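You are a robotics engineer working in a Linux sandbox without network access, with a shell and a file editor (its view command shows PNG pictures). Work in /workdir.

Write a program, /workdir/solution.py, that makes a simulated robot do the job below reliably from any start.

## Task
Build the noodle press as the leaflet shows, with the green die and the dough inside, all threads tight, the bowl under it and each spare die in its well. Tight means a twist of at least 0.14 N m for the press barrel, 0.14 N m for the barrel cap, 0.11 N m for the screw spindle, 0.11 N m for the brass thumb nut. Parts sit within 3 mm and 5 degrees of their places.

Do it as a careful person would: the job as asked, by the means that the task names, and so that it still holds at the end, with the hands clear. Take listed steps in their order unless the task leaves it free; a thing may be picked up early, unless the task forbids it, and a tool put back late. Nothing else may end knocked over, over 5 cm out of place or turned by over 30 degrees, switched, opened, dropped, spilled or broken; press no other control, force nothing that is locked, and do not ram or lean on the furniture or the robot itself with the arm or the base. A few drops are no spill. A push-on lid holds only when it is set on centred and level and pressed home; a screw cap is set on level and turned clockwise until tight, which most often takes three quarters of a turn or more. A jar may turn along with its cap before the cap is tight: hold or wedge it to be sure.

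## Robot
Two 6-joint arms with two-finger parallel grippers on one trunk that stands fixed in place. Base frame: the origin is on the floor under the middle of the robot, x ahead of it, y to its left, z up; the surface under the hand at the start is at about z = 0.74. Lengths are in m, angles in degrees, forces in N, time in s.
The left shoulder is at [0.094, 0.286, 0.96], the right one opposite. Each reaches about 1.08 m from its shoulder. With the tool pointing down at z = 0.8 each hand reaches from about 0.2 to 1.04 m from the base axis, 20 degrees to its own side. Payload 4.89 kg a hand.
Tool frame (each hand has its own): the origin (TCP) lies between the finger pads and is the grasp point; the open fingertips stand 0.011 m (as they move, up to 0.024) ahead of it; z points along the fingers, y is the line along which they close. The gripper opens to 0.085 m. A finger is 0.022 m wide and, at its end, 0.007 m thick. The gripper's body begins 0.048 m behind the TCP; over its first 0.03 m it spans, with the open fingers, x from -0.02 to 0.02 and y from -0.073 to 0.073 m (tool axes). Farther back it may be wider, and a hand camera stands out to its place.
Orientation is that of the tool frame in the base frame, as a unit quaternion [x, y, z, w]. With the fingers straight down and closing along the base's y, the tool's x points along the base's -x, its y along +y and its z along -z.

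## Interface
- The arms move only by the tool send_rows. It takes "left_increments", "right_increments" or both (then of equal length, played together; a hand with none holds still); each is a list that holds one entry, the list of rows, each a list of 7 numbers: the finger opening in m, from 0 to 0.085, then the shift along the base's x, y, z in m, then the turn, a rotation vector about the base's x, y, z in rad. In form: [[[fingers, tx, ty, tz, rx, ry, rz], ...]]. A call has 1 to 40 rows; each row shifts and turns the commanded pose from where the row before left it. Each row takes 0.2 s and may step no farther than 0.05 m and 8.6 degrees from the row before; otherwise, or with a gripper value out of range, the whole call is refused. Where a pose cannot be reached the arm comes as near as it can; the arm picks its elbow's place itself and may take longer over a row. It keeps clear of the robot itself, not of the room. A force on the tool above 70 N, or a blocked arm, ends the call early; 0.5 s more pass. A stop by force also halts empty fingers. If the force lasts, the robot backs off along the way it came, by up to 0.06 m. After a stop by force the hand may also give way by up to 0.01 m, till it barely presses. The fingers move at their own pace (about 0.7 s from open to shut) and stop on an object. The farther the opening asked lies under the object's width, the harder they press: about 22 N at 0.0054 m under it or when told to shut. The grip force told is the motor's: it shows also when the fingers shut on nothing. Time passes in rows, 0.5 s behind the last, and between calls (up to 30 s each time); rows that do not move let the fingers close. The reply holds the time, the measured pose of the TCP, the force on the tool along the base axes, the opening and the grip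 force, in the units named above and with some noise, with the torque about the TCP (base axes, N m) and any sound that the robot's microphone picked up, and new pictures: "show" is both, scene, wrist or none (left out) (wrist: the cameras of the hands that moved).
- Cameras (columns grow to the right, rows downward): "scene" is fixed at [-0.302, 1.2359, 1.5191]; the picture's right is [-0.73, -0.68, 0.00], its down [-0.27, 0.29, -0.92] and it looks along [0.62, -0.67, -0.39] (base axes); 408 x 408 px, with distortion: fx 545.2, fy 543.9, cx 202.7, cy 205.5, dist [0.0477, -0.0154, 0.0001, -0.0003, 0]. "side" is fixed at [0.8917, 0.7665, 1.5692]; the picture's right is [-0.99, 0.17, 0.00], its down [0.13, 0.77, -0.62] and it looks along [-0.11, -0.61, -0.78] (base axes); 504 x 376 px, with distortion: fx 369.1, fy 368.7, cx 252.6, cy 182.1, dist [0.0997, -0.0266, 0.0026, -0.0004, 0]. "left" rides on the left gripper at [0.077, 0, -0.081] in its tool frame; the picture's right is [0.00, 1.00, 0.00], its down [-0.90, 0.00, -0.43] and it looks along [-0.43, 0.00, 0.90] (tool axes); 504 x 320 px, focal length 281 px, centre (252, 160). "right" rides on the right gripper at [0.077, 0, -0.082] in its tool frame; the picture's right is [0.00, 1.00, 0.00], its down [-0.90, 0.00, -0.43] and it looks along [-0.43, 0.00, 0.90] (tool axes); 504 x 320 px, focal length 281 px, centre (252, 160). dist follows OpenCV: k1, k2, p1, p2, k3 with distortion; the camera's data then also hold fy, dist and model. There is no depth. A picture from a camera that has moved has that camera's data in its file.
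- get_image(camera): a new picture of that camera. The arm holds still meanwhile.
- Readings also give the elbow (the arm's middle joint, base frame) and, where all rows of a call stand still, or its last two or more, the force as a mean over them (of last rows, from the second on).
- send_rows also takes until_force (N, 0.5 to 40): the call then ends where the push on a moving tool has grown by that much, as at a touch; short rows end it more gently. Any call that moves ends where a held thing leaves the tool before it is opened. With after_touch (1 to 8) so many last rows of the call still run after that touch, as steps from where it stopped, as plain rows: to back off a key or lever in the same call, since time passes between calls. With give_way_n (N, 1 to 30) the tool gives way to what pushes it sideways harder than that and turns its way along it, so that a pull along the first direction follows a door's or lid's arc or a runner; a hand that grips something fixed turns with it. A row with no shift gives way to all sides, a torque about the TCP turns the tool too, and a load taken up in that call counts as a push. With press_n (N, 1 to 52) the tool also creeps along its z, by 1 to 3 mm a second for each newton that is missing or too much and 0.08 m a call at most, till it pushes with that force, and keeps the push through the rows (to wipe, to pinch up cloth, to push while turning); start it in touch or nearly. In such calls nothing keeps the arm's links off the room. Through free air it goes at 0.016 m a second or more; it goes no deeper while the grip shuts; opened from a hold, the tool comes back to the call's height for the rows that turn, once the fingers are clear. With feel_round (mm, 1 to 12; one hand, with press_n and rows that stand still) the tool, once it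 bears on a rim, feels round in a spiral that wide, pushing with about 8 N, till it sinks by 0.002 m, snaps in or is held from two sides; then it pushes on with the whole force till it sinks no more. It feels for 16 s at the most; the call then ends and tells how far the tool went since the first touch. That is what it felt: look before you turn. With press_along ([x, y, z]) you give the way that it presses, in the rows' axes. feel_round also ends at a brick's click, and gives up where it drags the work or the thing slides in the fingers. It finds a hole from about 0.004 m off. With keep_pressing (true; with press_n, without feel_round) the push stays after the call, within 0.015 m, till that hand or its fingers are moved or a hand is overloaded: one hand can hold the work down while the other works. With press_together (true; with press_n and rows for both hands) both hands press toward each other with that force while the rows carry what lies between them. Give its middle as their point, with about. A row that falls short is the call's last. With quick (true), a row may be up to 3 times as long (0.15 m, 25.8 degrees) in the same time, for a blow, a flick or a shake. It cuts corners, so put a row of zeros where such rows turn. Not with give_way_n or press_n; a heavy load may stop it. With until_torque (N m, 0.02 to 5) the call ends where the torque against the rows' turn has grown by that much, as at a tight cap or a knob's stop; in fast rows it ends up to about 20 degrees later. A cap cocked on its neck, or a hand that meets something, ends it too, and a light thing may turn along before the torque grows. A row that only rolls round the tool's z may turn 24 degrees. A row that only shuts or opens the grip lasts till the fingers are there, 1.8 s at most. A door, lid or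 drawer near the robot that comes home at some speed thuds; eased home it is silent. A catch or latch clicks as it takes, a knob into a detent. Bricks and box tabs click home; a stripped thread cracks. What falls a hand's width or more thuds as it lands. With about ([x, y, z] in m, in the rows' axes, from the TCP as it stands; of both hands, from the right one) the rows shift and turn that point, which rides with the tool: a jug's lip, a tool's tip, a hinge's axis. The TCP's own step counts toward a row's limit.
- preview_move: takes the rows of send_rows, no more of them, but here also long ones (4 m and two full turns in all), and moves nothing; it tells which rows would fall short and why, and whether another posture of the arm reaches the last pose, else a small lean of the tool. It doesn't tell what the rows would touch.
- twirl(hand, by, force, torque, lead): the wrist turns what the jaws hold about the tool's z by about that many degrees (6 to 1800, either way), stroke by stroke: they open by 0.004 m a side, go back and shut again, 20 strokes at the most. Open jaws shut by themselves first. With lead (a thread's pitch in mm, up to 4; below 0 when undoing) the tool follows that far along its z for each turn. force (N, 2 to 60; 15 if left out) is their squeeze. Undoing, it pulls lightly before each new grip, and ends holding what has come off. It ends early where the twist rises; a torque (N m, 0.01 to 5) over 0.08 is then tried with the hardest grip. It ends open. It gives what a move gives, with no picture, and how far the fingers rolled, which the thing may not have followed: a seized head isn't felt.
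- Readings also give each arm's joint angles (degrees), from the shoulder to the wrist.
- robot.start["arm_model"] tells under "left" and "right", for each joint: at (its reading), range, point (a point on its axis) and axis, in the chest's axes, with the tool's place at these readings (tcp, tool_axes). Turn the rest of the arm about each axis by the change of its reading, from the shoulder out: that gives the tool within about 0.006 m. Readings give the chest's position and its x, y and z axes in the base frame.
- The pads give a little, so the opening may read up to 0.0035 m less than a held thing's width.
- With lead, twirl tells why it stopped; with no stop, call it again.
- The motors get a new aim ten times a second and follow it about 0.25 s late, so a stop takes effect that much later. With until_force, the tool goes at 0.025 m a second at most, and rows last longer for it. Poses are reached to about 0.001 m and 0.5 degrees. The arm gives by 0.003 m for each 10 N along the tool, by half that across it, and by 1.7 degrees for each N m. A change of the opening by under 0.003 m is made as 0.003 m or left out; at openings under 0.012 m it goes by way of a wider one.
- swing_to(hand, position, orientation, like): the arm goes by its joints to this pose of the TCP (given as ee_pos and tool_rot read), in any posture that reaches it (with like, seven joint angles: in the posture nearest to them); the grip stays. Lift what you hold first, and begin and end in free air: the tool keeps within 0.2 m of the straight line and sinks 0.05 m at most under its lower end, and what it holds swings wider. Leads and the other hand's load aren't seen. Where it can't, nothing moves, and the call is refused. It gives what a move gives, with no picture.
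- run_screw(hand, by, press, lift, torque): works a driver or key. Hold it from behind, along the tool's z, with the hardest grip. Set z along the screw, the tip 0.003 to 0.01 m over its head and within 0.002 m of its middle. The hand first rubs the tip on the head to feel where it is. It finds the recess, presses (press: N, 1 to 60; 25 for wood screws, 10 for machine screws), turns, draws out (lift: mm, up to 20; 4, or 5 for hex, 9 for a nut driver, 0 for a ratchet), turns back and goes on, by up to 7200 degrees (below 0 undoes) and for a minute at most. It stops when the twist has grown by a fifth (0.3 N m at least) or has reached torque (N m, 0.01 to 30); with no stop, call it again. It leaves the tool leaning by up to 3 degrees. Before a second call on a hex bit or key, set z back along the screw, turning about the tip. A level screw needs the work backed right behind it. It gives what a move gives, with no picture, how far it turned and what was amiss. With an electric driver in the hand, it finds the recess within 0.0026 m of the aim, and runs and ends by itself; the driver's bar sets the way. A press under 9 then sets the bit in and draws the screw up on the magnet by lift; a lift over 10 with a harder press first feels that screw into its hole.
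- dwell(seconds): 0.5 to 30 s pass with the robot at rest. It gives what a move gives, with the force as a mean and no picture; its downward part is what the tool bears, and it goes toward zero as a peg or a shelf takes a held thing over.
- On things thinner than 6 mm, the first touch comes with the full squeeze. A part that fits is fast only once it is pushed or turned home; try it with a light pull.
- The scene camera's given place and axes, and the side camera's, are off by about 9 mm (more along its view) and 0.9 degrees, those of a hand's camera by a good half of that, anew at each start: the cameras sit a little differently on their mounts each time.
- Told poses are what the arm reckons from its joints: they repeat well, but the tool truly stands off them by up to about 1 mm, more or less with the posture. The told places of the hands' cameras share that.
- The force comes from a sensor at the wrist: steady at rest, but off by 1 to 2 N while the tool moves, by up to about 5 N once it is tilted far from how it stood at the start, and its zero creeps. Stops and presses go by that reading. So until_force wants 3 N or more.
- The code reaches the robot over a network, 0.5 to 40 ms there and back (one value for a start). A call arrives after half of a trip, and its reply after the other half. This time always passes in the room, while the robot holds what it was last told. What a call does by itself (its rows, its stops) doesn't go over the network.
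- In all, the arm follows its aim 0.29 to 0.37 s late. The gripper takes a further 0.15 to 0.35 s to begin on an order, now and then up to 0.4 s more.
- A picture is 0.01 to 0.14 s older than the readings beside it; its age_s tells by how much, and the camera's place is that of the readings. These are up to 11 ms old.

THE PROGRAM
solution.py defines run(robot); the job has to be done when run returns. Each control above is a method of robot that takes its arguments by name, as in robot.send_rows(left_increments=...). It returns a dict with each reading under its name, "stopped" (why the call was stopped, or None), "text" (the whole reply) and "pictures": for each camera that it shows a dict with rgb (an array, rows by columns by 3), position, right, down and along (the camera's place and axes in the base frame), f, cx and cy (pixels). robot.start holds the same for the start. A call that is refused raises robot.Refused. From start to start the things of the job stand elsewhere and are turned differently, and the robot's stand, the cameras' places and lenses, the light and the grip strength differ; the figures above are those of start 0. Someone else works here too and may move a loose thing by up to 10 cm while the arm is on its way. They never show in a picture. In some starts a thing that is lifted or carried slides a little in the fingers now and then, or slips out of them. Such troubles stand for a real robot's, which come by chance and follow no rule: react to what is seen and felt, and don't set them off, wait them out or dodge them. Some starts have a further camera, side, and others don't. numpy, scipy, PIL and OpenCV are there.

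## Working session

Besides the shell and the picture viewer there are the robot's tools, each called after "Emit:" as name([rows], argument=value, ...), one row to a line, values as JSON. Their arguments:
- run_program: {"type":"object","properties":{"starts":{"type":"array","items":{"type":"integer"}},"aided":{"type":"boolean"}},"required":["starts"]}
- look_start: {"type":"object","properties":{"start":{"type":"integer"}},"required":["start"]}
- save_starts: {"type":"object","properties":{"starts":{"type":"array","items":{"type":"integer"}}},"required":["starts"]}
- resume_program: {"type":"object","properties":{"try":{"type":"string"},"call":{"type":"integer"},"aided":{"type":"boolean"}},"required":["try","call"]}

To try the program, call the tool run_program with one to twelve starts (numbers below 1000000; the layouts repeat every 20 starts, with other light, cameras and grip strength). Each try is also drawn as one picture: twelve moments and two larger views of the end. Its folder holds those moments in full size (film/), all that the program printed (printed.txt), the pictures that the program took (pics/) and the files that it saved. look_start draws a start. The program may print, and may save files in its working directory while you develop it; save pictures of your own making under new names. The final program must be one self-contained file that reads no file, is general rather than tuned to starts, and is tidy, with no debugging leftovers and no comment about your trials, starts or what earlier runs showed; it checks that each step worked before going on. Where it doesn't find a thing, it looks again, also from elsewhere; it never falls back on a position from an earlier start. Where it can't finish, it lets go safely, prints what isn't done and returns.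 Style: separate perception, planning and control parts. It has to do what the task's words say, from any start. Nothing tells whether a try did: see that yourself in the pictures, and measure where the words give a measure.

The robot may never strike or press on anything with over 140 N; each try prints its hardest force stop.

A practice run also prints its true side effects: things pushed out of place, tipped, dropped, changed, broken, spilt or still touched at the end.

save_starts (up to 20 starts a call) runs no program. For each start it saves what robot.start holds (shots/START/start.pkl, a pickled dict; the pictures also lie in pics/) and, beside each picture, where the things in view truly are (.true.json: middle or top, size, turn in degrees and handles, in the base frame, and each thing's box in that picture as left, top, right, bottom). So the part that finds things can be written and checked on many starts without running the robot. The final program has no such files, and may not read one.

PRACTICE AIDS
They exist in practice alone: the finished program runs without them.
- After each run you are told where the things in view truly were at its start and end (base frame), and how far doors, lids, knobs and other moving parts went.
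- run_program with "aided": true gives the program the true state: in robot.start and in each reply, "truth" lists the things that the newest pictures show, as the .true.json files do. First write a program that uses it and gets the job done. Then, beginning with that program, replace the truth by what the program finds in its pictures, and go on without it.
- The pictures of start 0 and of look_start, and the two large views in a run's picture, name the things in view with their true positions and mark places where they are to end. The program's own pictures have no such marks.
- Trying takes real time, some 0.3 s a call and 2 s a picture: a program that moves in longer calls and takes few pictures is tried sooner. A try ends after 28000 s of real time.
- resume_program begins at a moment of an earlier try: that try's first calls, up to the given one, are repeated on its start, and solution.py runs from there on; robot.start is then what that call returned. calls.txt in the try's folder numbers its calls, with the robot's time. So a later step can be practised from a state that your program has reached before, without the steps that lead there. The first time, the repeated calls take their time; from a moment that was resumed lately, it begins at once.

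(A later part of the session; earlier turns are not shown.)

View /workdir/view/m_scene0.png

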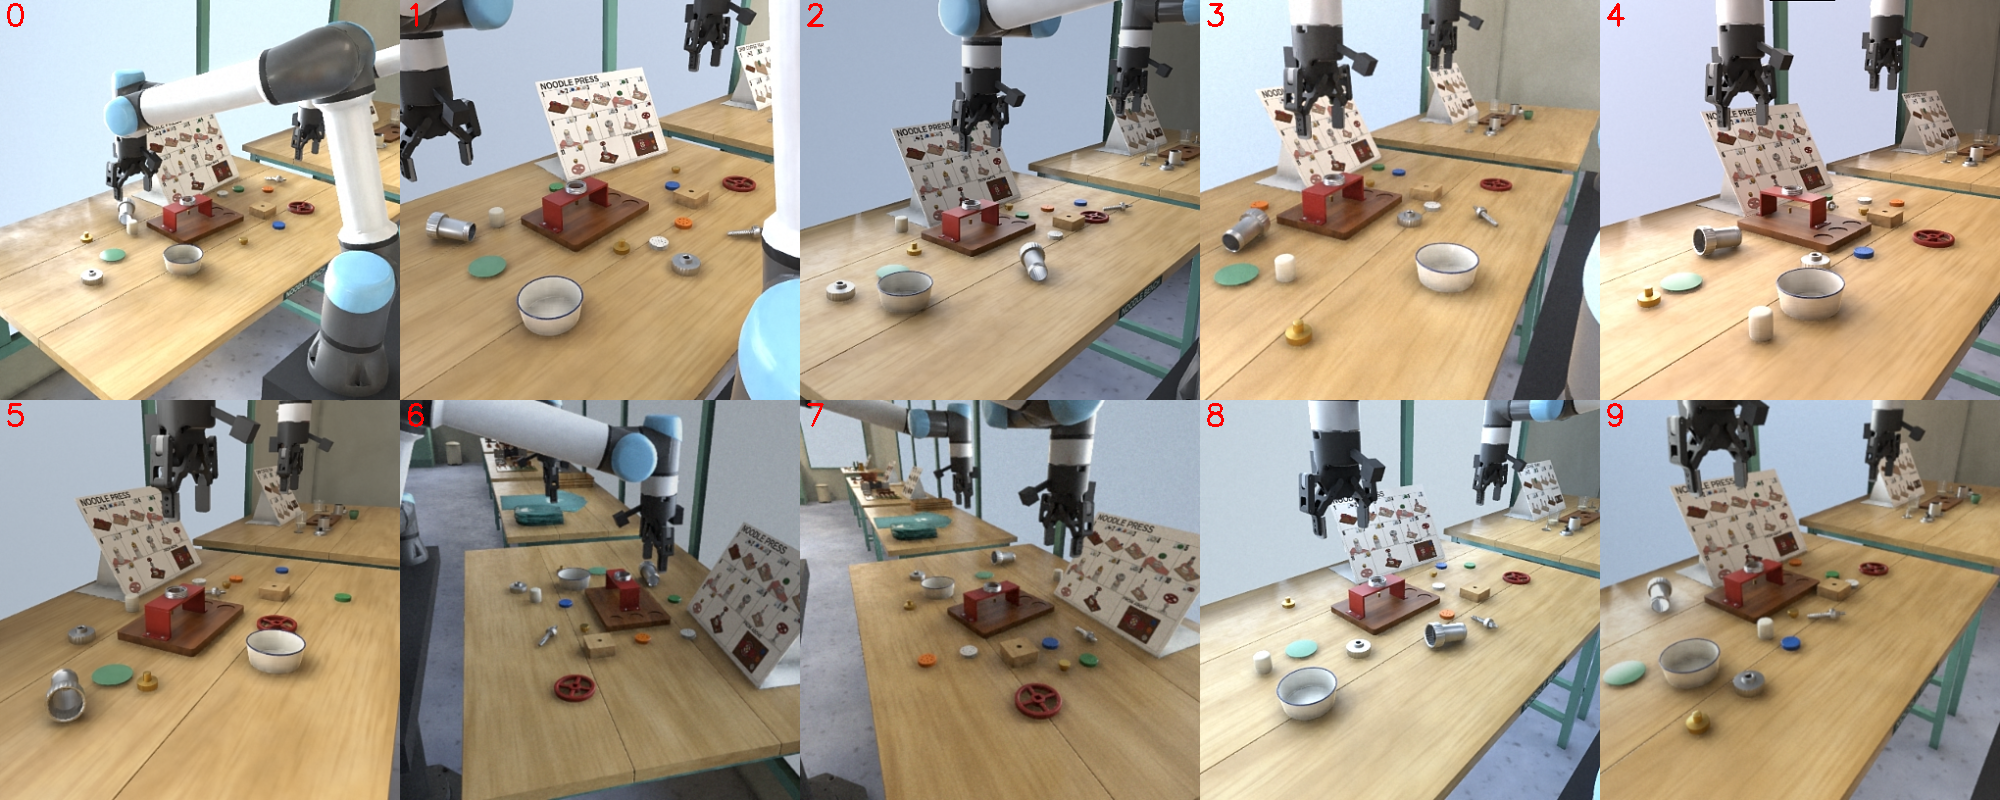

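View /workdir/view/m_scene1.png

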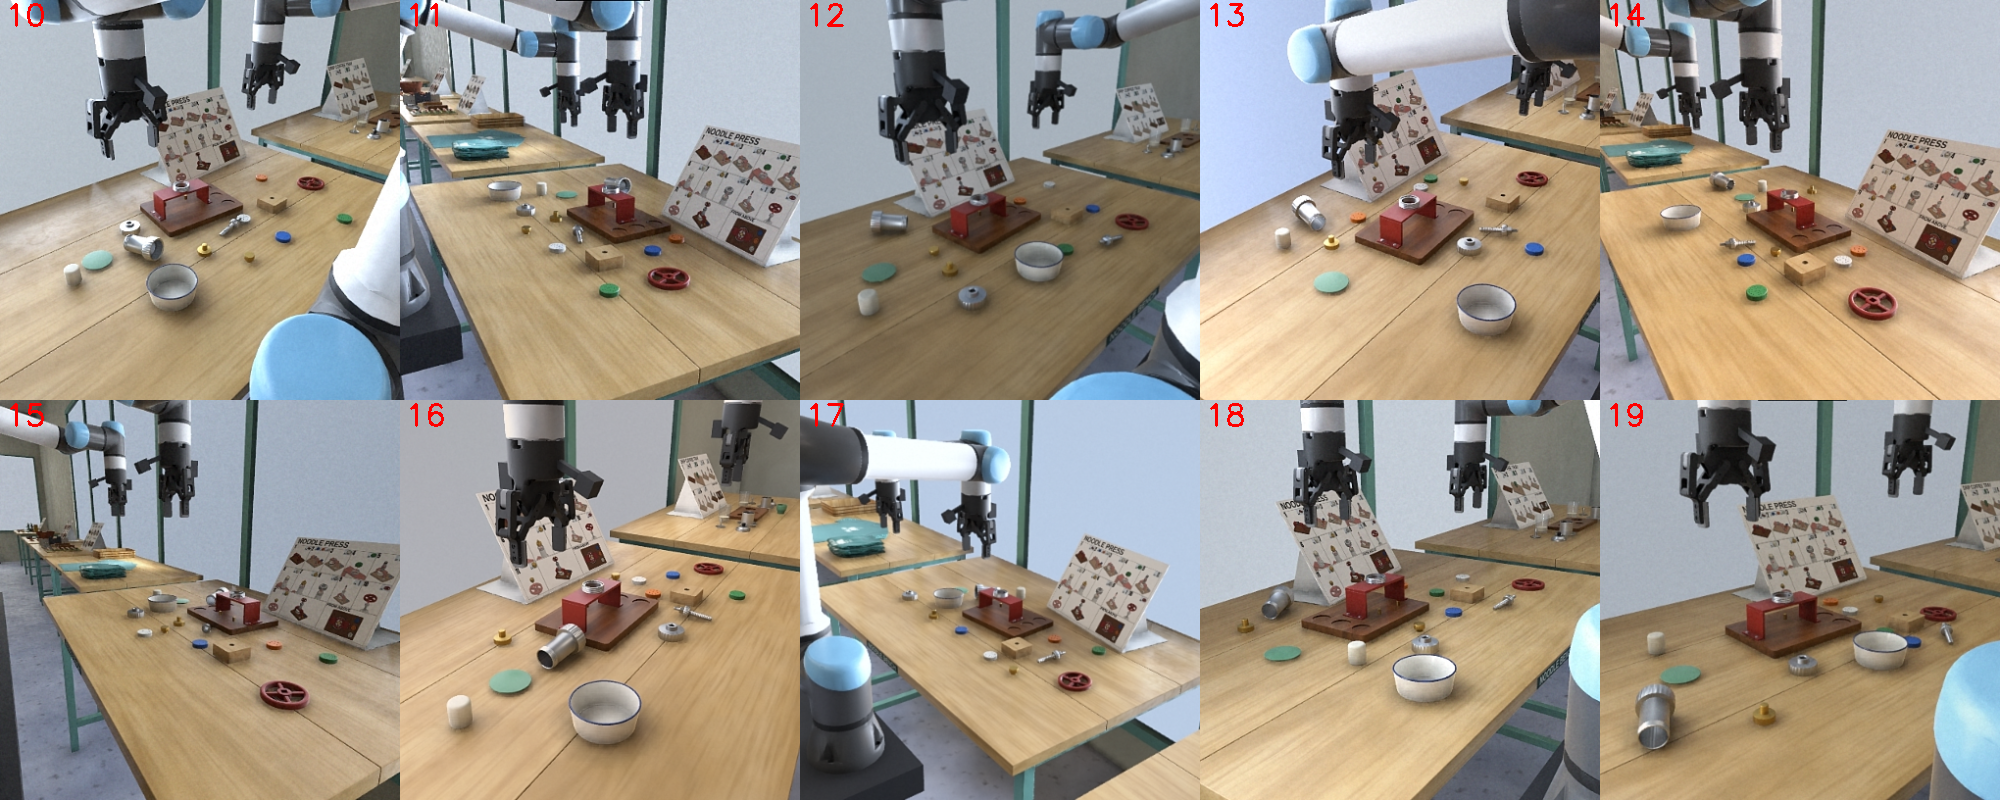

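```bash
cd /workdir; grep -ho '{"name": "leaflet[^}]*}' shots/*/pics/*.true.json; python3 - <<'E'
import json,glob
for s in range(20):
    T={}
    for f in glob.glob(f'shots/{s}/pics/*.true.json'):
        for t in json.load(open(f))['things']: T[t['name']]=t
    print(s,[ (n[:6],tuple(t['size']),t['tilt']) for n,t in sorted(T.items()) if n in('press barrel','screw spindle','rice dough','enamel bowl','noodle press stand','barrel cap')], T['spindle holder']['centre'],T['spindle holder']['yaw'])
E
```

```text
{"name": "leaflet", "centre": [0.944, -0.24, 0.873], "size": [0.42, 0.193, 0.265], "yaw": -87.0, "tilt": 0, "foot_top_z": [0.74, 1.005], "box": [0, 254, 89, 314]}
{"name": "leaflet", "centre": [0.944, -0.24, 0.873], "size": [0.42, 0.193, 0.265], "yaw": -87.0, "tilt": 0, "foot_top_z": [0.74, 1.005], "box": [66, 231, 325, 320]}
{"name": "leaflet", "centre": [0.944, -0.24, 0.873], "size": [0.42, 0.193, 0.265], "yaw": -87.0, "tilt": 0, "foot_top_z": [0.74, 1.005], "box": [142, 89, 252, 191]}
{"name": "leaflet", "centre": [0.944, -0.24, 0.873], "size": [0.42, 0.193, 0.265], "yaw": -87.0, "tilt": 0, "foot_top_z": [0.74, 1.005], "box": [292, 70, 505, 265]}
{"name": "leaflet", "centre": [0.954, -0.308, 0.873], "size": [0.42, 0.193, 0.265], "yaw": -89.0, "tilt": 0, "foot_top_z": [0.74, 1.005], "box": [0, 209, 53, 304]}
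{"name": "leaflet", "centre": [0.954, -0.308, 0.873], "size": [0.42, 0.193, 0.265], "yaw": -89.0, "tilt": 0, "foot_top_z": [0.74, 1.005], "box": [127, 241, 392, 320]}
{"name": "leaflet", "centre": [0.954, -0.308, 0.873], "size": [0.42, 0.193, 0.265], "yaw": -89.0, "tilt": 0, "foot_top_z": [0.74, 1.005], "box": [267, 127, 409, 274]}
{"name": "leaflet", "centre": [0.954, -0.308, 0.873], "size": [0.42, 0.193, 0.265], "yaw": -89.0, "tilt": 0, "foot_top_z": [0.74, 1.005], "box": [297, 46, 519, 224]}
{"name": "leaflet", "centre": [0.996, -0.201, 0.873], "size": [0.42, 0.193, 0.265], "yaw": -84.0, "tilt": 0, "foot_top_z": [0.74, 1.005], "box": [0, 273, 156, 320]}
{"name": "leaflet", "centre": [0.996, -0.201, 0.873], "size": [0.42, 0.193, 0.265], "yaw": -84.0, "tilt": 0, "foot_top_z": [0.74, 1.005], "box": [189, 203, 504, 320]}
{"name": "leaflet", "centre": [0.996, -0.201, 0.873], "size": [0.42, 0.193, 0.265], "yaw": -84.0, "tilt": 0, "foot_top_z": [0.74, 1.005], "box": [94, 110, 219, 222]}
{"name": "leaflet", "centre": [0.996, -0.201, 0.873], "size": [0.42, 0.193, 0.265], "yaw": -84.0, "tilt": 0, "foot_top_z": [0.74, 1.005], "box": [260, -4, 500, 171]}
{"name": "leaflet", "centre": [1.028, -0.28, 0.873], "size": [0.42, 0.193, 0.265], "yaw": -81.0, "tilt": 0, "foot_top_z": [0.74, 1.005], "box": [0, 235, 147, 312]}
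{"name": "leaflet", "centre": [1.028, -0.28, 0.873], "size": [0.42, 0.193, 0.265], "yaw": -81.0, "tilt": 0, "foot_top_z": [0.74, 1.005], "box": [128, 279, 370, 320]}
{"name": "leaflet", "centre": [1.028, -0.28, 0.873], "size": [0.42, 0.193, 0.265], "yaw": -81.0, "tilt": 0, "foot_top_z": [0.74, 1.005], "box": [76, 88, 205, 211]}
{"name": "leaflet", "centre": [1.028, -0.28, 0.873], "size": [0.42, 0.193, 0.265], "yaw": -81.0, "tilt": 0, "foot_top_z": [0.74, 1.005], "box": [290, 88, 421, 221]}
{"name": "leaflet", "centre": [0.991, -0.279, 0.873], "size": [0.42, 0.193, 0.265], "yaw": -92.0, "tilt": 0, "foot_top_z": [0.74, 1.005], "box": [0, 271, 144, 320]}
{"name": "leaflet", "centre": [0.991, -0.279, 0.873], "size": [0.42, 0.193, 0.265], "yaw": -92.0, "tilt": 0, "foot_top_z": [0.74, 1.005], "box": [123, 229, 426, 320]}
{"name": "leaflet", "centre": [0.991, -0.279, 0.873], "size": [0.42, 0.193, 0.265], "yaw": -92.0, "tilt": 0, "foot_top_z": [0.74, 1.005], "box": [292, 124, 409, 296]}
{"name": "leaflet", "centre": [0.991, -0.279, 0.873], "size": [0.42, 0.193, 0.265], "yaw": -92.0, "tilt": 0, "foot_top_z": [0.74, 1.005], "box": [25, 53, 124, 235]}
{"name": "leaflet", "centre": [1.021, -0.216, 0.873], "size": [0.42, 0.193, 0.265], "yaw": -88.0, "tilt": 0, "foot_top_z": [0.74, 1.005], "box": [0, 230, 71, 320]}
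{"name": "leaflet", "centre": [1.021, -0.216, 0.873], "size": [0.42, 0.193, 0.265], "yaw": -88.0, "tilt": 0, "foot_top_z": [0.74, 1.005], "box": [184, 232, 494, 320]}
{"name": "leaflet", "centre": [1.021, -0.216, 0.873], "size": [0.42, 0.193, 0.265], "yaw": -88.0, "tilt": 0, "foot_top_z": [0.74, 1.005], "box": [259, 113, 411, 264]}
{"name": "leaflet", "centre": [1.021, -0.216, 0.873], "size": [0.42, 0.193, 0.265], "yaw": -88.0, "tilt": 0, "foot_top_z": [0.74, 1.005], "box": [157, -11, 300, 143]}
{"name": "leaflet", "centre": [1.034, -0.262, 0.873], "size": [0.42, 0.193, 0.265], "yaw": -97.0, "tilt": 0, "foot_top_z": [0.74, 1.005], "box": [0, 264, 75, 320]}
{"name": "leaflet", "centre": [1.034, -0.262, 0.873], "size": [0.42, 0.193, 0.265], "yaw": -97.0, "tilt": 0, "foot_top_z": [0.74, 1.005], "box": [148, 239, 386, 320]}
{"name": "leaflet", "centre": [1.034, -0.262, 0.873], "size": [0.42, 0.193, 0.265], "yaw": -97.0, "tilt": 0, "foot_top_z": [0.74, 1.005], "box": [130, 85, 250, 189]}
{"name": "leaflet", "centre": [1.034, -0.262, 0.873], "size": [0.42, 0.193, 0.265], "yaw": -97.0, "tilt": 0, "foot_top_z": [0.74, 1.005], "box": [-12, 82, 116, 275]}
0 [('barrel', (0.058, 0.058, 0.028), 0), ('enamel', (0.111, 0.111, 0.044), 0), ('noodle', (0.27, 0.19, 0.1), 0), ('press ', (0.06, 0.06, 0.092), 97), ('rice d', (0.035, 0.034, 0.042), 0), ('screw ', (0.028, 0.028, 0.092), 82)] [0.685, -0.14, 0.755] -90.0
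1 [('barrel', (0.058, 0.058, 0.028), 0), ('enamel', (0.111, 0.111, 0.044), 0), ('noodle', (0.27, 0.19, 0.1), 0), ('press ', (0.06, 0.06, 0.092), 97), ('rice d', (0.035, 0.034, 0.042), 0), ('screw ', (0.028, 0.028, 0.092), 82)] [0.535, -0.19, 0.755] -90.0
2 [('barrel', (0.058, 0.058, 0.028), 0), ('enamel', (0.111, 0.111, 0.044), 0), ('noodle', (0.27, 0.19, 0.1), 0), ('press ', (0.06, 0.06, 0.092), 97), ('rice d', (0.035, 0.034, 0.042), 0), ('screw ', (0.028, 0.028, 0.092), 82)] [0.685, -0.19, 0.755] -90.0
3 [('barrel', (0.058, 0.058, 0.028), 0), ('enamel', (0.111, 0.111, 0.044), 0), ('noodle', (0.27, 0.19, 0.1), 0), ('press ', (0.06, 0.06, 0.092), 97), ('rice d', (0.035, 0.034, 0.042), 0), ('screw ', (0.028, 0.028, 0.092), 82)] [0.535, -0.29, 0.755] -90.0
4 [('barrel', (0.058, 0.058, 0.028), 0), ('enamel', (0.111, 0.111, 0.044), 0), ('noodle', (0.27, 0.19, 0.1), 0), ('press ', (0.06, 0.06, 0.092), 97), ('rice d', (0.035, 0.034, 0.042), 0), ('screw ', (0.028, 0.028, 0.092), 82)] [0.585, -0.29, 0.755] -90.0
5 [('barrel', (0.058, 0.058, 0.028), 0), ('enamel', (0.111, 0.111, 0.044), 0), ('noodle', (0.27, 0.19, 0.1), 0), ('press ', (0.06, 0.06, 0.092), 97), ('rice d', (0.035, 0.034, 0.042), 0), ('screw ', (0.028, 0.028, 0.092), 82)] [0.635, -0.19, 0.755] -90.0
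6 [('barrel', (0.058, 0.058, 0.028), 0), ('enamel', (0.111, 0.111, 0.044), 0), ('noodle', (0.27, 0.19, 0.1), 0), ('press ', (0.06, 0.06, 0.092), 97), ('rice d', (0.035, 0.034, 0.042), 0), ('screw ', (0.028, 0.028, 0.092), 82)] [0.585, -0.24, 0.755] -90.0
7 [('barrel', (0.058, 0.058, 0.028), 0), ('enamel', (0.111, 0.111, 0.044), 0), ('noodle', (0.27, 0.19, 0.1), 0), ('press ', (0.06, 0.06, 0.092), 97), ('rice d', (0.035, 0.034, 0.042), 0), ('screw ', (0.028, 0.028, 0.092), 82)] [0.635, -0.29, 0.755] -90.0
8 [('barrel', (0.058, 0.058, 0.028), 0), ('enamel', (0.111, 0.111, 0.044), 0), ('noodle', (0.27, 0.19, 0.1), 0), ('press ', (0.06, 0.06, 0.092), 97), ('rice d', (0.035, 0.034, 0.042), 0), ('screw ', (0.028, 0.028, 0.092), 82)] [0.635, -0.24, 0.755] -90.0
9 [('barrel', (0.058, 0.058, 0.028), 0), ('enamel', (0.111, 0.111, 0.044), 0), ('noodle', (0.27, 0.19, 0.1), 0), ('press ', (0.06, 0.06, 0.092), 97), ('rice d', (0.035, 0.034, 0.042), 0), ('screw ', (0.028, 0.028, 0.092), 82)] [0.635, -0.24, 0.755] -90.0
10 [('barrel', (0.058, 0.058, 0.028), 0), ('enamel', (0.111, 0.111, 0.044), 0), ('noodle', (0.27, 0.19, 0.1), 0), ('press ', (0.06, 0.06, 0.092), 97), ('rice d', (0.035, 0.034, 0.042), 0), ('screw ', (0.028, 0.028, 0.092), 82)] [0.535, -0.19, 0.755] -90.0
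11 [('barrel', (0.058, 0.058, 0.028), 0), ('enamel', (0.111, 0.111, 0.044), 0), ('noodle', (0.27, 0.19, 0.1), 0), ('press ', (0.06, 0.06, 0.092), 97), ('rice d', (0.035, 0.034, 0.042), 0), ('screw ', (0.028, 0.028, 0.092), 82)] [0.535, -0.34, 0.755] -90.0
12 [('barrel', (0.058, 0.058, 0.028), 0), ('enamel', (0.111, 0.111, 0.044), 0), ('noodle', (0.27, 0.19, 0.1), 0), ('press ', (0.06, 0.06, 0.092), 97), ('rice d', (0.035, 0.034, 0.042), 0), ('screw ', (0.028, 0.028, 0.092), 82)] [0.585, -0.29, 0.755] -90.0
13 [('barrel', (0.058, 0.058, 0.028), 0), ('enamel', (0.111, 0.111, 0.044), 0), ('noodle', (0.27, 0.19, 0.1), 0), ('press ', (0.06, 0.06, 0.092), 97), ('rice d', (0.035, 0.034, 0.042), 0), ('screw ', (0.028, 0.028, 0.092), 82)] [0.585, -0.29, 0.755] -90.0
14 [('barrel', (0.058, 0.058, 0.028), 0), ('enamel', (0.111, 0.111, 0.044), 0), ('noodle', (0.27, 0.19, 0.1), 0), ('press ', (0.06, 0.06, 0.092), 97), ('rice d', (0.035, 0.034, 0.042), 0), ('screw ', (0.028, 0.028, 0.092), 82)] [0.635, -0.34, 0.755] -90.0
15 [('barrel', (0.058, 0.058, 0.028), 0), ('enamel', (0.111, 0.111, 0.044), 0), ('noodle', (0.27, 0.19, 0.1), 0), ('press ', (0.06, 0.06, 0.092), 97), ('rice d', (0.035, 0.034, 0.042), 0), ('screw ', (0.028, 0.028, 0.092), 82)] [0.635, -0.24, 0.755] -90.0
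16 [('barrel', (0.058, 0.058, 0.028), 0), ('enamel', (0.111, 0.111, 0.044), 0), ('noodle', (0.27, 0.19, 0.1), 0), ('press ', (0.06, 0.06, 0.092), 97), ('rice d', (0.035, 0.034, 0.042), 0), ('screw ', (0.028, 0.028, 0.092), 82)] [0.635, -0.29, 0.755] -90.0
17 [('barrel', (0.058, 0.058, 0.028), 0), ('enamel', (0.111, 0.111, 0.044), 0), ('noodle', (0.27, 0.19, 0.1), 0), ('press ', (0.06, 0.06, 0.092), 97), ('rice d', (0.035, 0.034, 0.042), 0), ('screw ', (0.028, 0.028, 0.092), 82)] [0.685, -0.19, 0.755] -90.0
18 [('barrel', (0.058, 0.058, 0.028), 0), ('enamel', (0.111, 0.111, 0.044), 0), ('noodle', (0.27, 0.19, 0.1), 0), ('press ', (0.06, 0.06, 0.092), 97), ('rice d', (0.035, 0.034, 0.042), 0), ('screw ', (0.028, 0.028, 0.092), 82)] [0.635, -0.34, 0.755] -90.0
19 [('barrel', (0.058, 0.058, 0.028), 0), ('enamel', (0.111, 0.111, 0.044), 0), ('noodle', (0.27, 0.19, 0.1), 0), ('press ', (0.06, 0.06, 0.092), 97), ('rice d', (0.035, 0.034, 0.042), 0), ('screw ', (0.028, 0.028, 0.092), 82)] [0.585, -0.24, 0.755] -90.0
```

```bash
cd /workdir; cat > tools/xlib.py <<'E'
import numpy as np, cv2, pickle, json
from scipy.spatial.transform import Rotation as Rot
DOWN=np.array([[-1.,0,0],[0,1,0],[0,0,-1]])
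def rz(d): return Rot.from_euler('z',d,degrees=True).as_matrix()
def ry(d): return Rot.from_euler('y',d,degrees=True).as_matrix()
def rx(d): return Rot.from_euler('x',d,degrees=True).as_matrix()
CAM=np.array([0.077,0,-0.081]); ALONG=np.array([-0.4305,0,0.9026])
class X:
    def __init__(s,robot):
        s.r=robot; s.last=robot.start; s.g={h:min(.085,robot.start[h+'_opening']) for h in('left','right')}; s.n=0; s.shots={}
    def pos(s,h): return np.array(s.last[h+'_ee_pos'])
    def rot(s,h): return Rot.from_quat(s.last[h+'_tool_rot']).as_matrix()
    def rows(s,h,rows,**k):
        s.last=s.r.send_rows(**{h+'_increments':[[list(map(float,r)) for r in rows]]},**k); return s.last
    def go(s,h,p,R=None,g=None,step=.04,ang=8,**k):
        if g is not None: s.g[h]=g
        d=np.array(p)-s.pos(h); w=np.zeros(3) if R is None else Rot.from_matrix(R@s.rot(h).T).as_rotvec()
        n=int(max(1,np.ceil(np.linalg.norm(d)/step),np.ceil(np.degrees(np.linalg.norm(w))/ang)))
        rows=[[s.g[h],*(d/n),*(w/n)]]*n
        for i in range(0,n,40):
            s.rows(h,rows[i:i+40],**k)
            if s.last['stopped']: print('STOP',s.last['stopped']); break
        return s.last
    def grip(s,h,g):
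        s.g[h]=g; return s.rows(h,[[g,0,0,0,0,0,0]]*2)
    def view(s,h,target,R,dist,name):
        c=np.array(target)-dist*(R@ALONG); s.go(h,c-R@CAM,R); s.shot(h,name)
    def shot(s,h,name):
        r=s.r.get_image(camera=h); p=r['pictures'][h]; s.shots[name]=dict(p,truth=r.get('truth')); cv2.imwrite(name+'.png',p['rgb'][:,:,::-1]); pickle.dump(s.shots,open('shots.pkl','wb')); return r
    def say(s,h,tag=''):
        l=s.last; print(tag,'t',l['clock'],'pos',l[h+'_ee_pos'],'rot',np.round(Rot.from_matrix(s.rot(h)@DOWN.T).as_rotvec(degrees=True),1),'F',l[h+'_ft_force'],'T',l[h+'_torque'],'op',l[h+'_opening'],l[h+'_finger_force'],'stop',l['stopped'])
E
cat tools/xlib.py > solution.py; cat >> solution.py <<'E'
def run(robot):
    x=X(robot); h='right'
    R=ry(-35)@DOWN
    x.go(h,[.62,-.24,1.05],R); print(x.last['text'])
    x.view(h,[.925,-.24,.87],R,.30,'leaf_all')
    for i,(z,xx) in enumerate([(.935,.945),(.865,.912),(.80,.88)]):
        for j,y in enumerate([-.11,-.24,-.37]):
            RR=R if i<2 else ry(-25)@DOWN
            x.view(h,[xx,y,z],RR,.165,f'leaf_{i}{j}'); x.say(h)
    r=x.shot(h,'last'); print(r['text'], list(r))
E
```

```text
(no output)
```

Emit:
run_program(starts=[10], aided=true)

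```text
start 10: the program ran to its end; ended at 24 s after 22 calls; force stops 0; side effects: none; picture: runs/003_start10/film.png
truly, at the start (base frame, m): noodle press stand middle [0.694, 0.009, 0.79], turned -98.0 degrees; enamel bowl middle [0.448, 0.287, 0.762], turned 17.0 degrees; green noodle die middle [0.336, -0.277, 0.746], turned -178.0 degrees; white noodle die middle [0.538, -0.059, 0.746], turned -110.0 degrees; orange noodle die middle [0.678, -0.322, 0.746], turned 68.0 degrees; blue noodle die middle [0.405, -0.068, 0.746], turned 162.0 degrees; rice dough middle [0.64, 0.426, 0.761], turned -7.0 degrees; brass piston middle [0.508, 0.132, 0.754], turned 145.0 degrees; red hand wheel middle [0.531, -0.412, 0.746], turned 104.0 degrees; press barrel middle [0.613, 0.25, 0.767], turned 17.0 degrees; barrel cap middle [0.728, 0.215, 0.754], turned -61.0 degrees; screw spindle middle [0.532, 0.004, 0.752], turned 157.0 degrees; brass thumb nut middle [0.409, 0.071, 0.749], turned -80.0 degrees; spindle holder middle [0.535, -0.19, 0.755], turned -90.0 degrees; green saucer middle [0.67, 0.35, 0.743], turned -90.0 degrees; leaflet middle [0.944, -0.24, 0.873], turned -87.0 degrees
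truly, at the end (base frame, m): noodle press stand middle [0.694, 0.009, 0.79], turned -98.0 degrees; enamel bowl middle [0.448, 0.287, 0.762], turned 17.0 degrees; green noodle die middle [0.336, -0.277, 0.746], turned -178.0 degrees; white noodle die middle [0.538, -0.059, 0.746], turned -110.0 degrees; orange noodle die middle [0.678, -0.322, 0.746], turned 68.0 degrees; blue noodle die middle [0.405, -0.068, 0.746], turned 162.0 degrees; rice dough middle [0.64, 0.426, 0.761], turned -7.0 degrees; brass piston middle [0.508, 0.132, 0.754], turned 145.0 degrees; red hand wheel middle [0.531, -0.412, 0.746], turned 104.0 degrees; press barrel middle [0.613, 0.25, 0.767], turned 17.0 degrees; barrel cap middle [0.728, 0.215, 0.754], turned -61.0 degrees; screw spindle middle [0.532, 0.004, 0.752], turned 157.0 degrees; brass thumb nut middle [0.409, 0.071, 0.749], turned -80.0 degrees; leaflet middle [0.944, -0.24, 0.873], turned -87.0 degrees; green saucer middle [0.67, 0.35, 0.743], turned -90.0 degrees; spindle holder middle [0.535, -0.19, 0.755], turned -90.0 degrees
clock: 1.7
left_ee_pos: [0.5035, 0.3186, 1.0836]
left_tool_rot: [0.0, 1.0, 0.0, 0.0]
left_ft_force: [0.0, -0.3, 0.7]
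left_torque: [0.05, 0.01, 0.0]
left_opening: 0.0852
left_finger_force: 0.1
left_joint angles: [-4.3, -7.2, 0.0, 105.4, 98.2, 90.0, -4.2]
left_elbow: [0.008, 0.4092, 1.382]
right_ee_pos: [0.6203, -0.2404, 1.0509]
right_tool_rot: [0.001, 0.954, -0.001, 0.299]
right_ft_force: [2.3, -2.1, 0.9]
right_torque: [0.19, 0.35, 0.19]
right_opening: 0.0852
right_finger_force: 0.1
right_joint angles: [6.1, 2.0, 0.0, 117.3, 154.0, 93.6, 5.1]
right_elbow: [0.0739, -0.411, 1.385]
right joints allow a turn about the tool's z of: [170.0, -180.0]
chest position: [-0.0001, -0.0002, 0.9598]
chest axes: [[1.0, -0.0001, 0.0001], [0.0001, 1.0, -0.0001], [-0.0001, 0.0001, 1.0]]
 t 5.8 pos [0.9108, -0.1108, 0.9941] rot [  0.  -35.3   0.1] F [2.6, -3.1, 0.6] T [0.31, 0.36, 0.3] op 0.0852 0.0 stop None
 t 8.1 pos [0.911, -0.238, 0.9947] rot [  0.  -35.3   0.1] F [2.0, -2.1, 0.5] T [0.19, 0.28, 0.2] op 0.0852 0.1 stop None
 t 9.5 pos [0.9109, -0.3703, 0.9938] rot [  0.1 -34.7  -0.2] F [2.7, -2.0, -0.2] T [0.19, 0.31, 0.2] op 0.0852 0.2 stop None
 t 12.4 pos [0.8785, -0.1114, 0.924] rot [ -0.2 -35.    0.2] F [2.2, -2.7, 0.3] T [0.27, 0.29, 0.25] op 0.0852 0.0 stop None
 t 14.7 pos [0.8768, -0.2385, 0.9239] rot [  0.  -35.   -0.1] F [2.4, -2.6, 0.1] T [0.26, 0.29, 0.25] op 0.0852 0.0 stop None
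 t 16.3 pos [0.8785, -0.37, 0.9237] rot [  0.1 -35.   -0.1] F [3.0, -2.8, 0.2] T [0.27, 0.38, 0.26] op 0.0852 0.1 stop None
 t 19.2 pos [0.857, -0.1116, 0.8653] rot [  0.1 -25.1  -0.1] F [1.9, -1.8, -0.2] T [0.2, 0.23, 0.13] op 0.0852 0.0 stop None
 t 21.6 pos [0.8567, -0.2391, 0.8624] rot [  0.1 -25.1  -0.1] F [2.0, -1.5, 0.4] T [0.15, 0.29, 0.11] op 0.0852 0.1 stop None
 t 23.9 pos [0.8565, -0.3702, 0.8645] rot [ -0.2 -24.7   0. ] F [1.6, -1.0, 0.4] T [0.09, 0.24, 0.07] op 0.0852 0.1 stop None
taken ['stopped', 'text', 'taken', 'truth', 'pictures']
```

```bash
cd /workdir; ls runs/003_start10 runs/003_start10/*/ | head -60; cat runs/003_start10/calls.txt | cut -c1-200 | head; python3 - <<'E'
import cv2,numpy as np
d='runs/003_start10/'
f=lambda n:cv2.imread(d+n+'.png')[::-1,::-1]
cv2.imwrite('view/leaf_all.png',cv2.resize(f('leaf_all'),None,fx=3,fy=3,interpolation=cv2.INTER_CUBIC))
for i in range(3):
  for j in range(3):
    cv2.imwrite(f'view/leaf_{i}{j}.png',cv2.resize(f(f'leaf_{i}{j}'),None,fx=2.5,fy=2.5,interpolation=cv2.INTER_CUBIC))
E
```

```text
runs/003_start10:
calls.txt
film
film.png
last.png
leaf_00.png
leaf_01.png
leaf_02.png
leaf_10.png
leaf_11.png
leaf_12.png
leaf_20.png
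leaf_21.png
leaf_22.png
leaf_all.png
pics
printed.txt
shots.pkl
solution.py

runs/003_start10/film/:
00_0s.png
01_0s.png
02_6s.png
03_6s.png
04_6s.png
05_12s.png
06_12s.png
07_19s.png
08_19s.png
09_19s.png
10_24s.png
11_24s.png

runs/003_start10/pics/:
000_left.json
000_left.png
000_right.json
000_right.png
000_scene.json
000_scene.png
000_side.json
000_side.png
003_right.json
003_right.png
006_right.json
006_right.png
008_right.json
008_right.png
010_right.json
010_right.png
013_right.json
013_right.png
015_right.json
015_right.png
017_right.json
017_right.png
020_right.json
020_right.png
022_right.json
1 1.7 s send_rows
2 3.3 s send_rows
3 3.3 s get_image
4 5.8 s send_rows
5 5.8 s get_image
6 8.1 s send_rows
7 8.1 s get_image
8 9.5 s send_rows
9 9.6 s get_image
10 12.4 s send_rows
```

View /workdir/view/leaf_all.png

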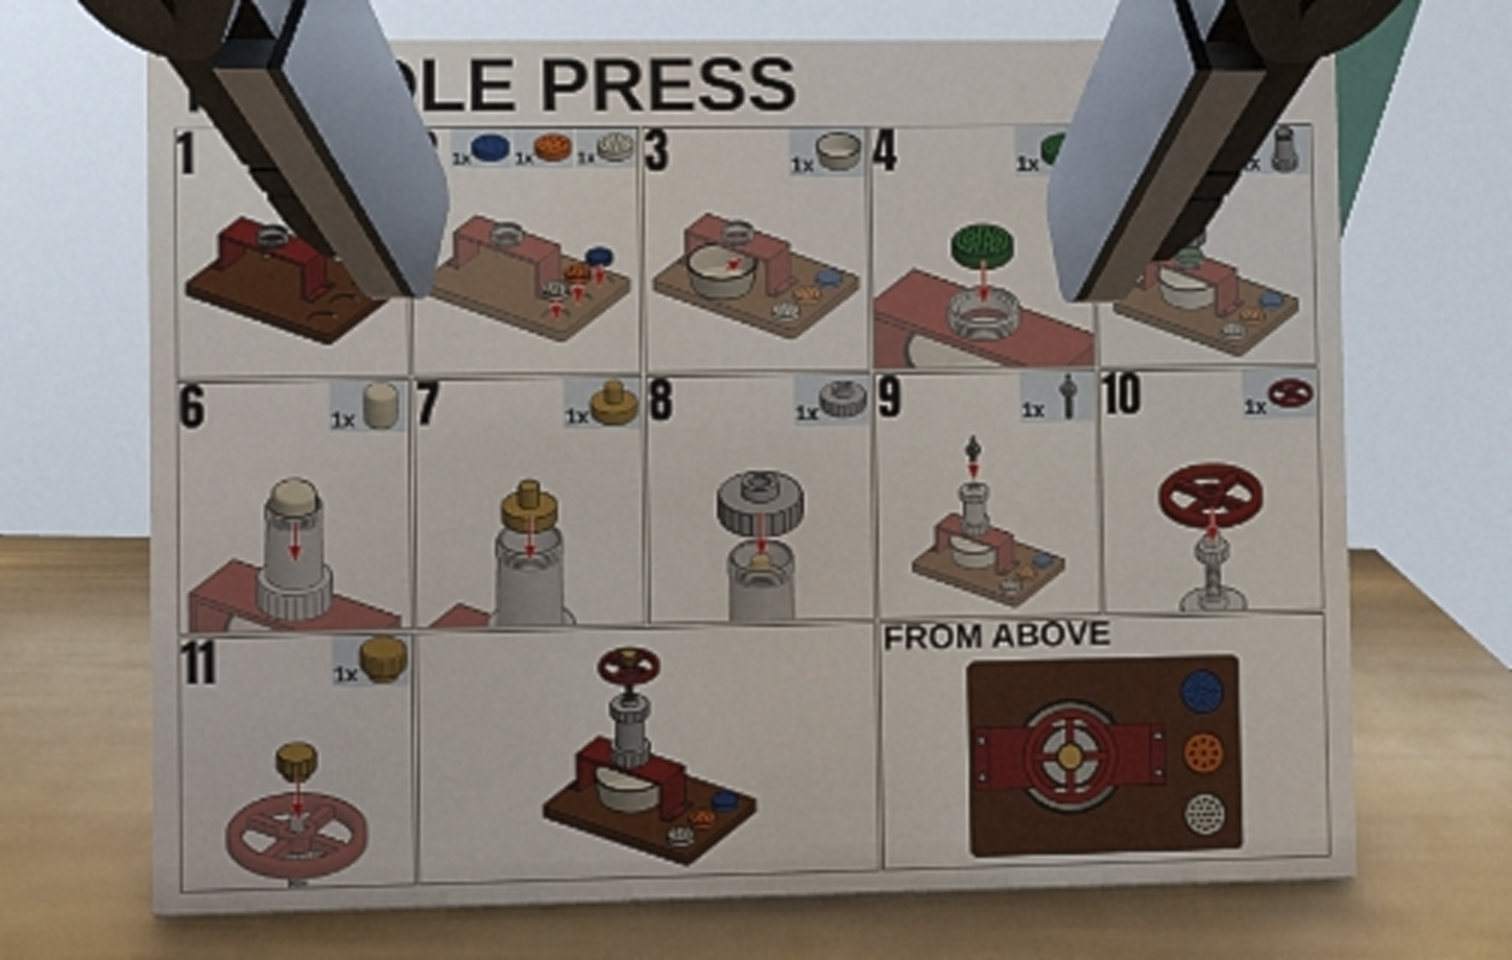

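```bash
cd /workdir; python3 - <<'E'
import cv2,numpy as np
d='runs/003_start10/'
f=lambda n:cv2.imread(d+n+'.png')[::-1,::-1]
g=lambda im:np.clip(255*(im/255.)**.75*1.1,0,255).astype(np.uint8)
cv2.imwrite('view/a.png',cv2.resize(g(np.vstack([np.hstack([f(f'leaf_{i}{j}')[70:] for j in range(3)]) for i in range(3)])),None,fx=1.3,fy=1.3,interpolation=cv2.INTER_CUBIC))
E
```

```text
(no output)
```

View /workdir/view/a.png

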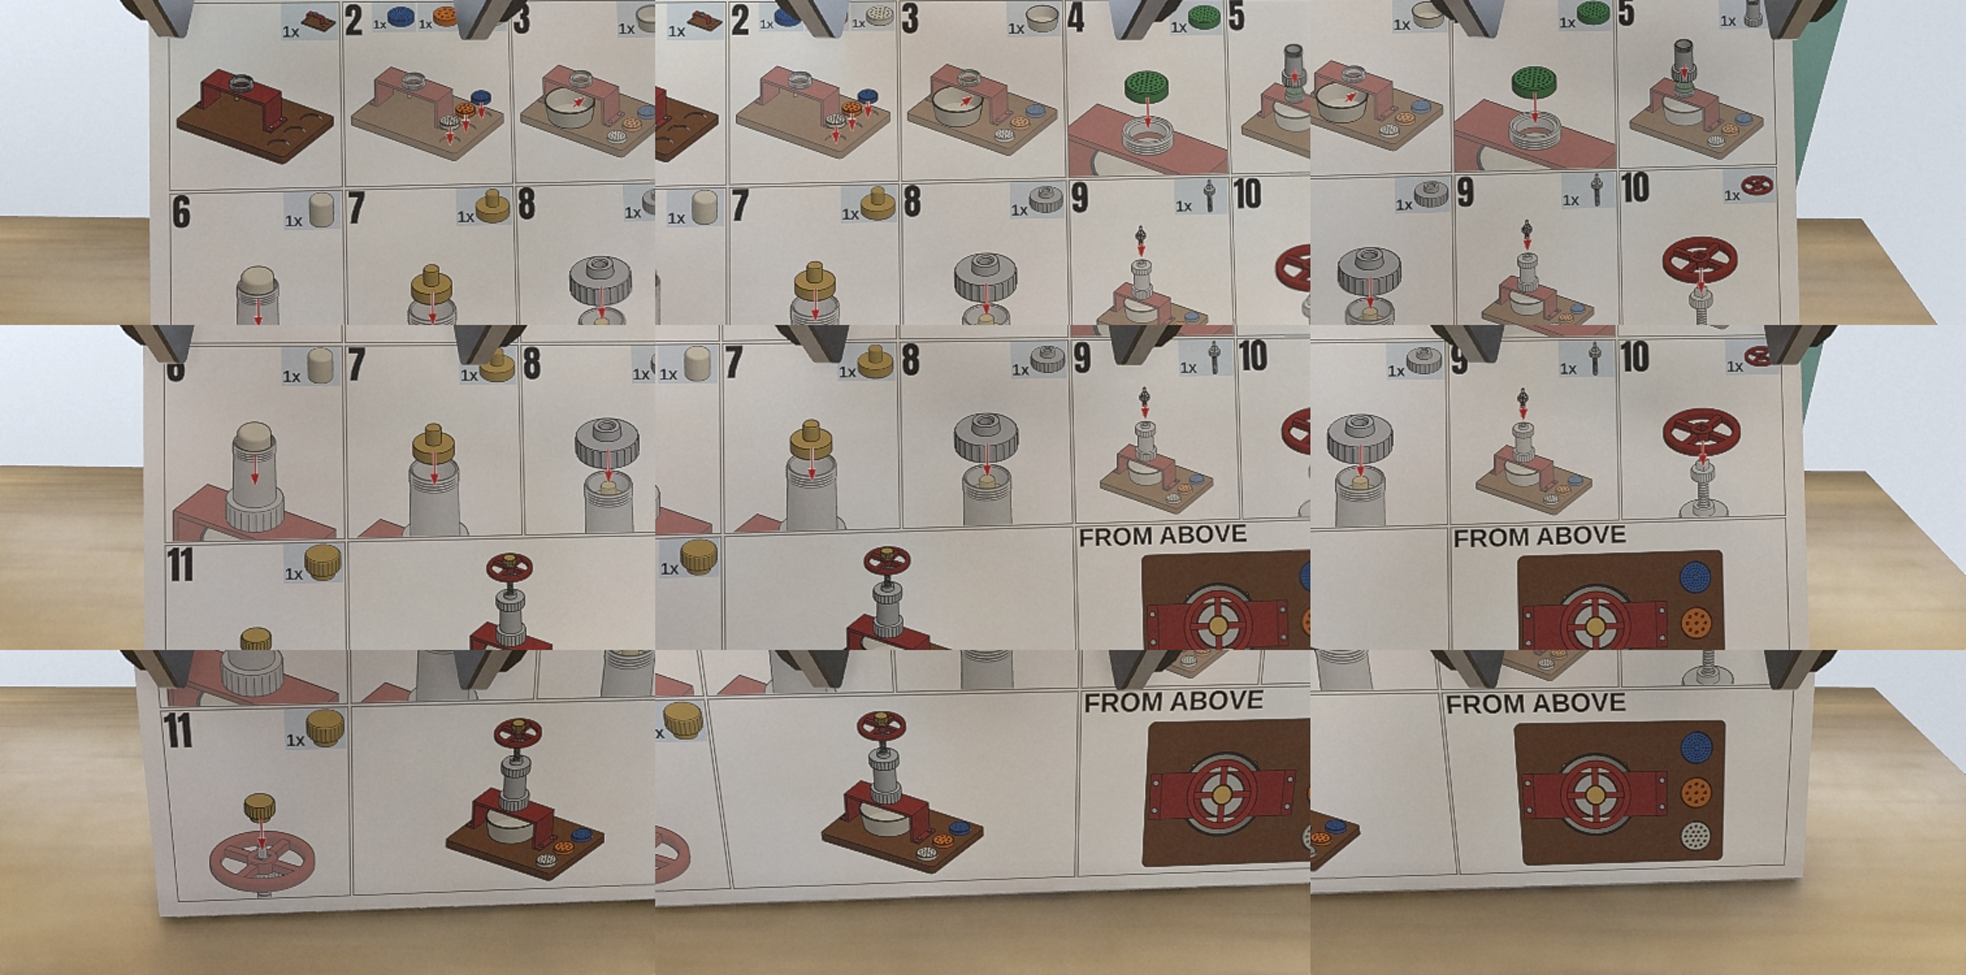

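View /workdir/runs/003_start10/film.png

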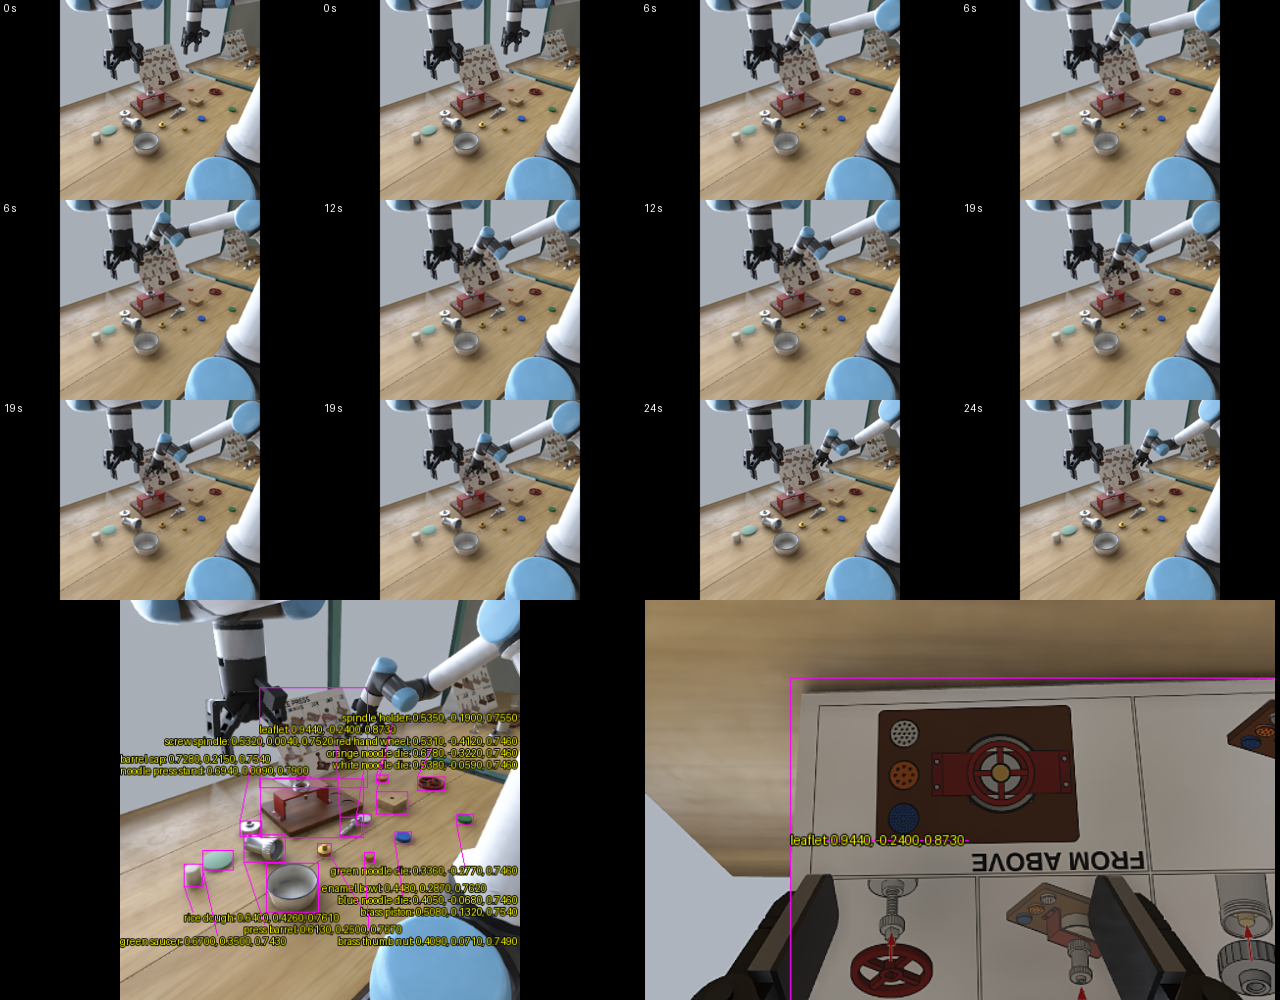

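```bash
cd /workdir; cat tools/xlib.py > solution.py; cat >> solution.py <<'E'
def run(robot):
    x=X(robot)
    def look(h,t,az,tilt,d,name,safe=1.0):
        R=rz(az)@ry(-tilt)@DOWN
        p=np.array(t)-d*(R@ALONG)-R@CAM
        q=x.pos(h); 
        if safe:
            x.go(h,[q[0],q[1],max(q[2],safe)]); x.go(h,[p[0],p[1],max(p[2],safe)],R)
        x.go(h,p,R); x.shot(h,name); x.say(h,name)
    h='left'
    look(h,[.613,.25,.767],0,-25,.17,'barrel_top',.93)
    look(h,[.613,.25,.767],-73,10,.16,'barrel_side',.93)
    look(h,[.613,.25,.767],17,35,.18,'barrel_end',.93)
    look(h,[.613,.25,.767],-150,20,.18,'barrel_end2',.93)
    look(h,[.728,.215,.755],0,-25,.15,'cap_top',.93)
    look(h,[.728,.215,.755],-90,30,.15,'cap_side',.93)
    look(h,[.64,.426,.76],0,35,.15,'dough_side',.93)
    look(h,[.448,.287,.76],-90,35,.18,'bowl_side',.93)
    look(h,[.448,.287,.76],0,-25,.18,'bowl_top',.93)
    look(h,[.508,.132,.755],-50,35,.14,'piston_side',.93)
    look(h,[.409,.071,.75],-70,40,.13,'nut_side',.93)
    look(h,[.70,.05,.80],-98,25,.22,'stand_left',.95)
    x.go(h,[.6,.2,1.05],DOWN);x.go(h,[.5,.45,1.05],DOWN)
    h='right'
    look(h,[.694,.009,.78],-8,-25,.28,'stand_top',.95)
    look(h,[.70,.045,.835],-8,-25,.14,'collar_top',.95)
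    look(h,[.70,.045,.835],-8,30,.14,'collar_side',.95)
    look(h,[.70,.045,.785],-8,40,.24,'stand_front',.95)
    look(h,[.68,-.09,.755],-8,-25,.18,'wells_top',.95)
    look(h,[.68,-.09,.755],82,20,.2,'wells_side',.95)
    look(h,[.532,.004,.752],0,-25,.14,'spindle_top',.93)
    look(h,[.532,.004,.752],67,10,.13,'spindle_side',.93)
    look(h,[.535,-.19,.765],0,-25,.14,'holder_top',.93)
    look(h,[.535,-.19,.765],0,25,.15,'holder_side',.93)
    look(h,[.531,-.412,.75],0,-25,.14,'wheel_top',.93)
    look(h,[.531,-.412,.75],0,30,.15,'wheel_side',.93)
    look(h,[.678,-.322,.746],0,30,.14,'die_side',.93)
E
```

```text
(no output)
```

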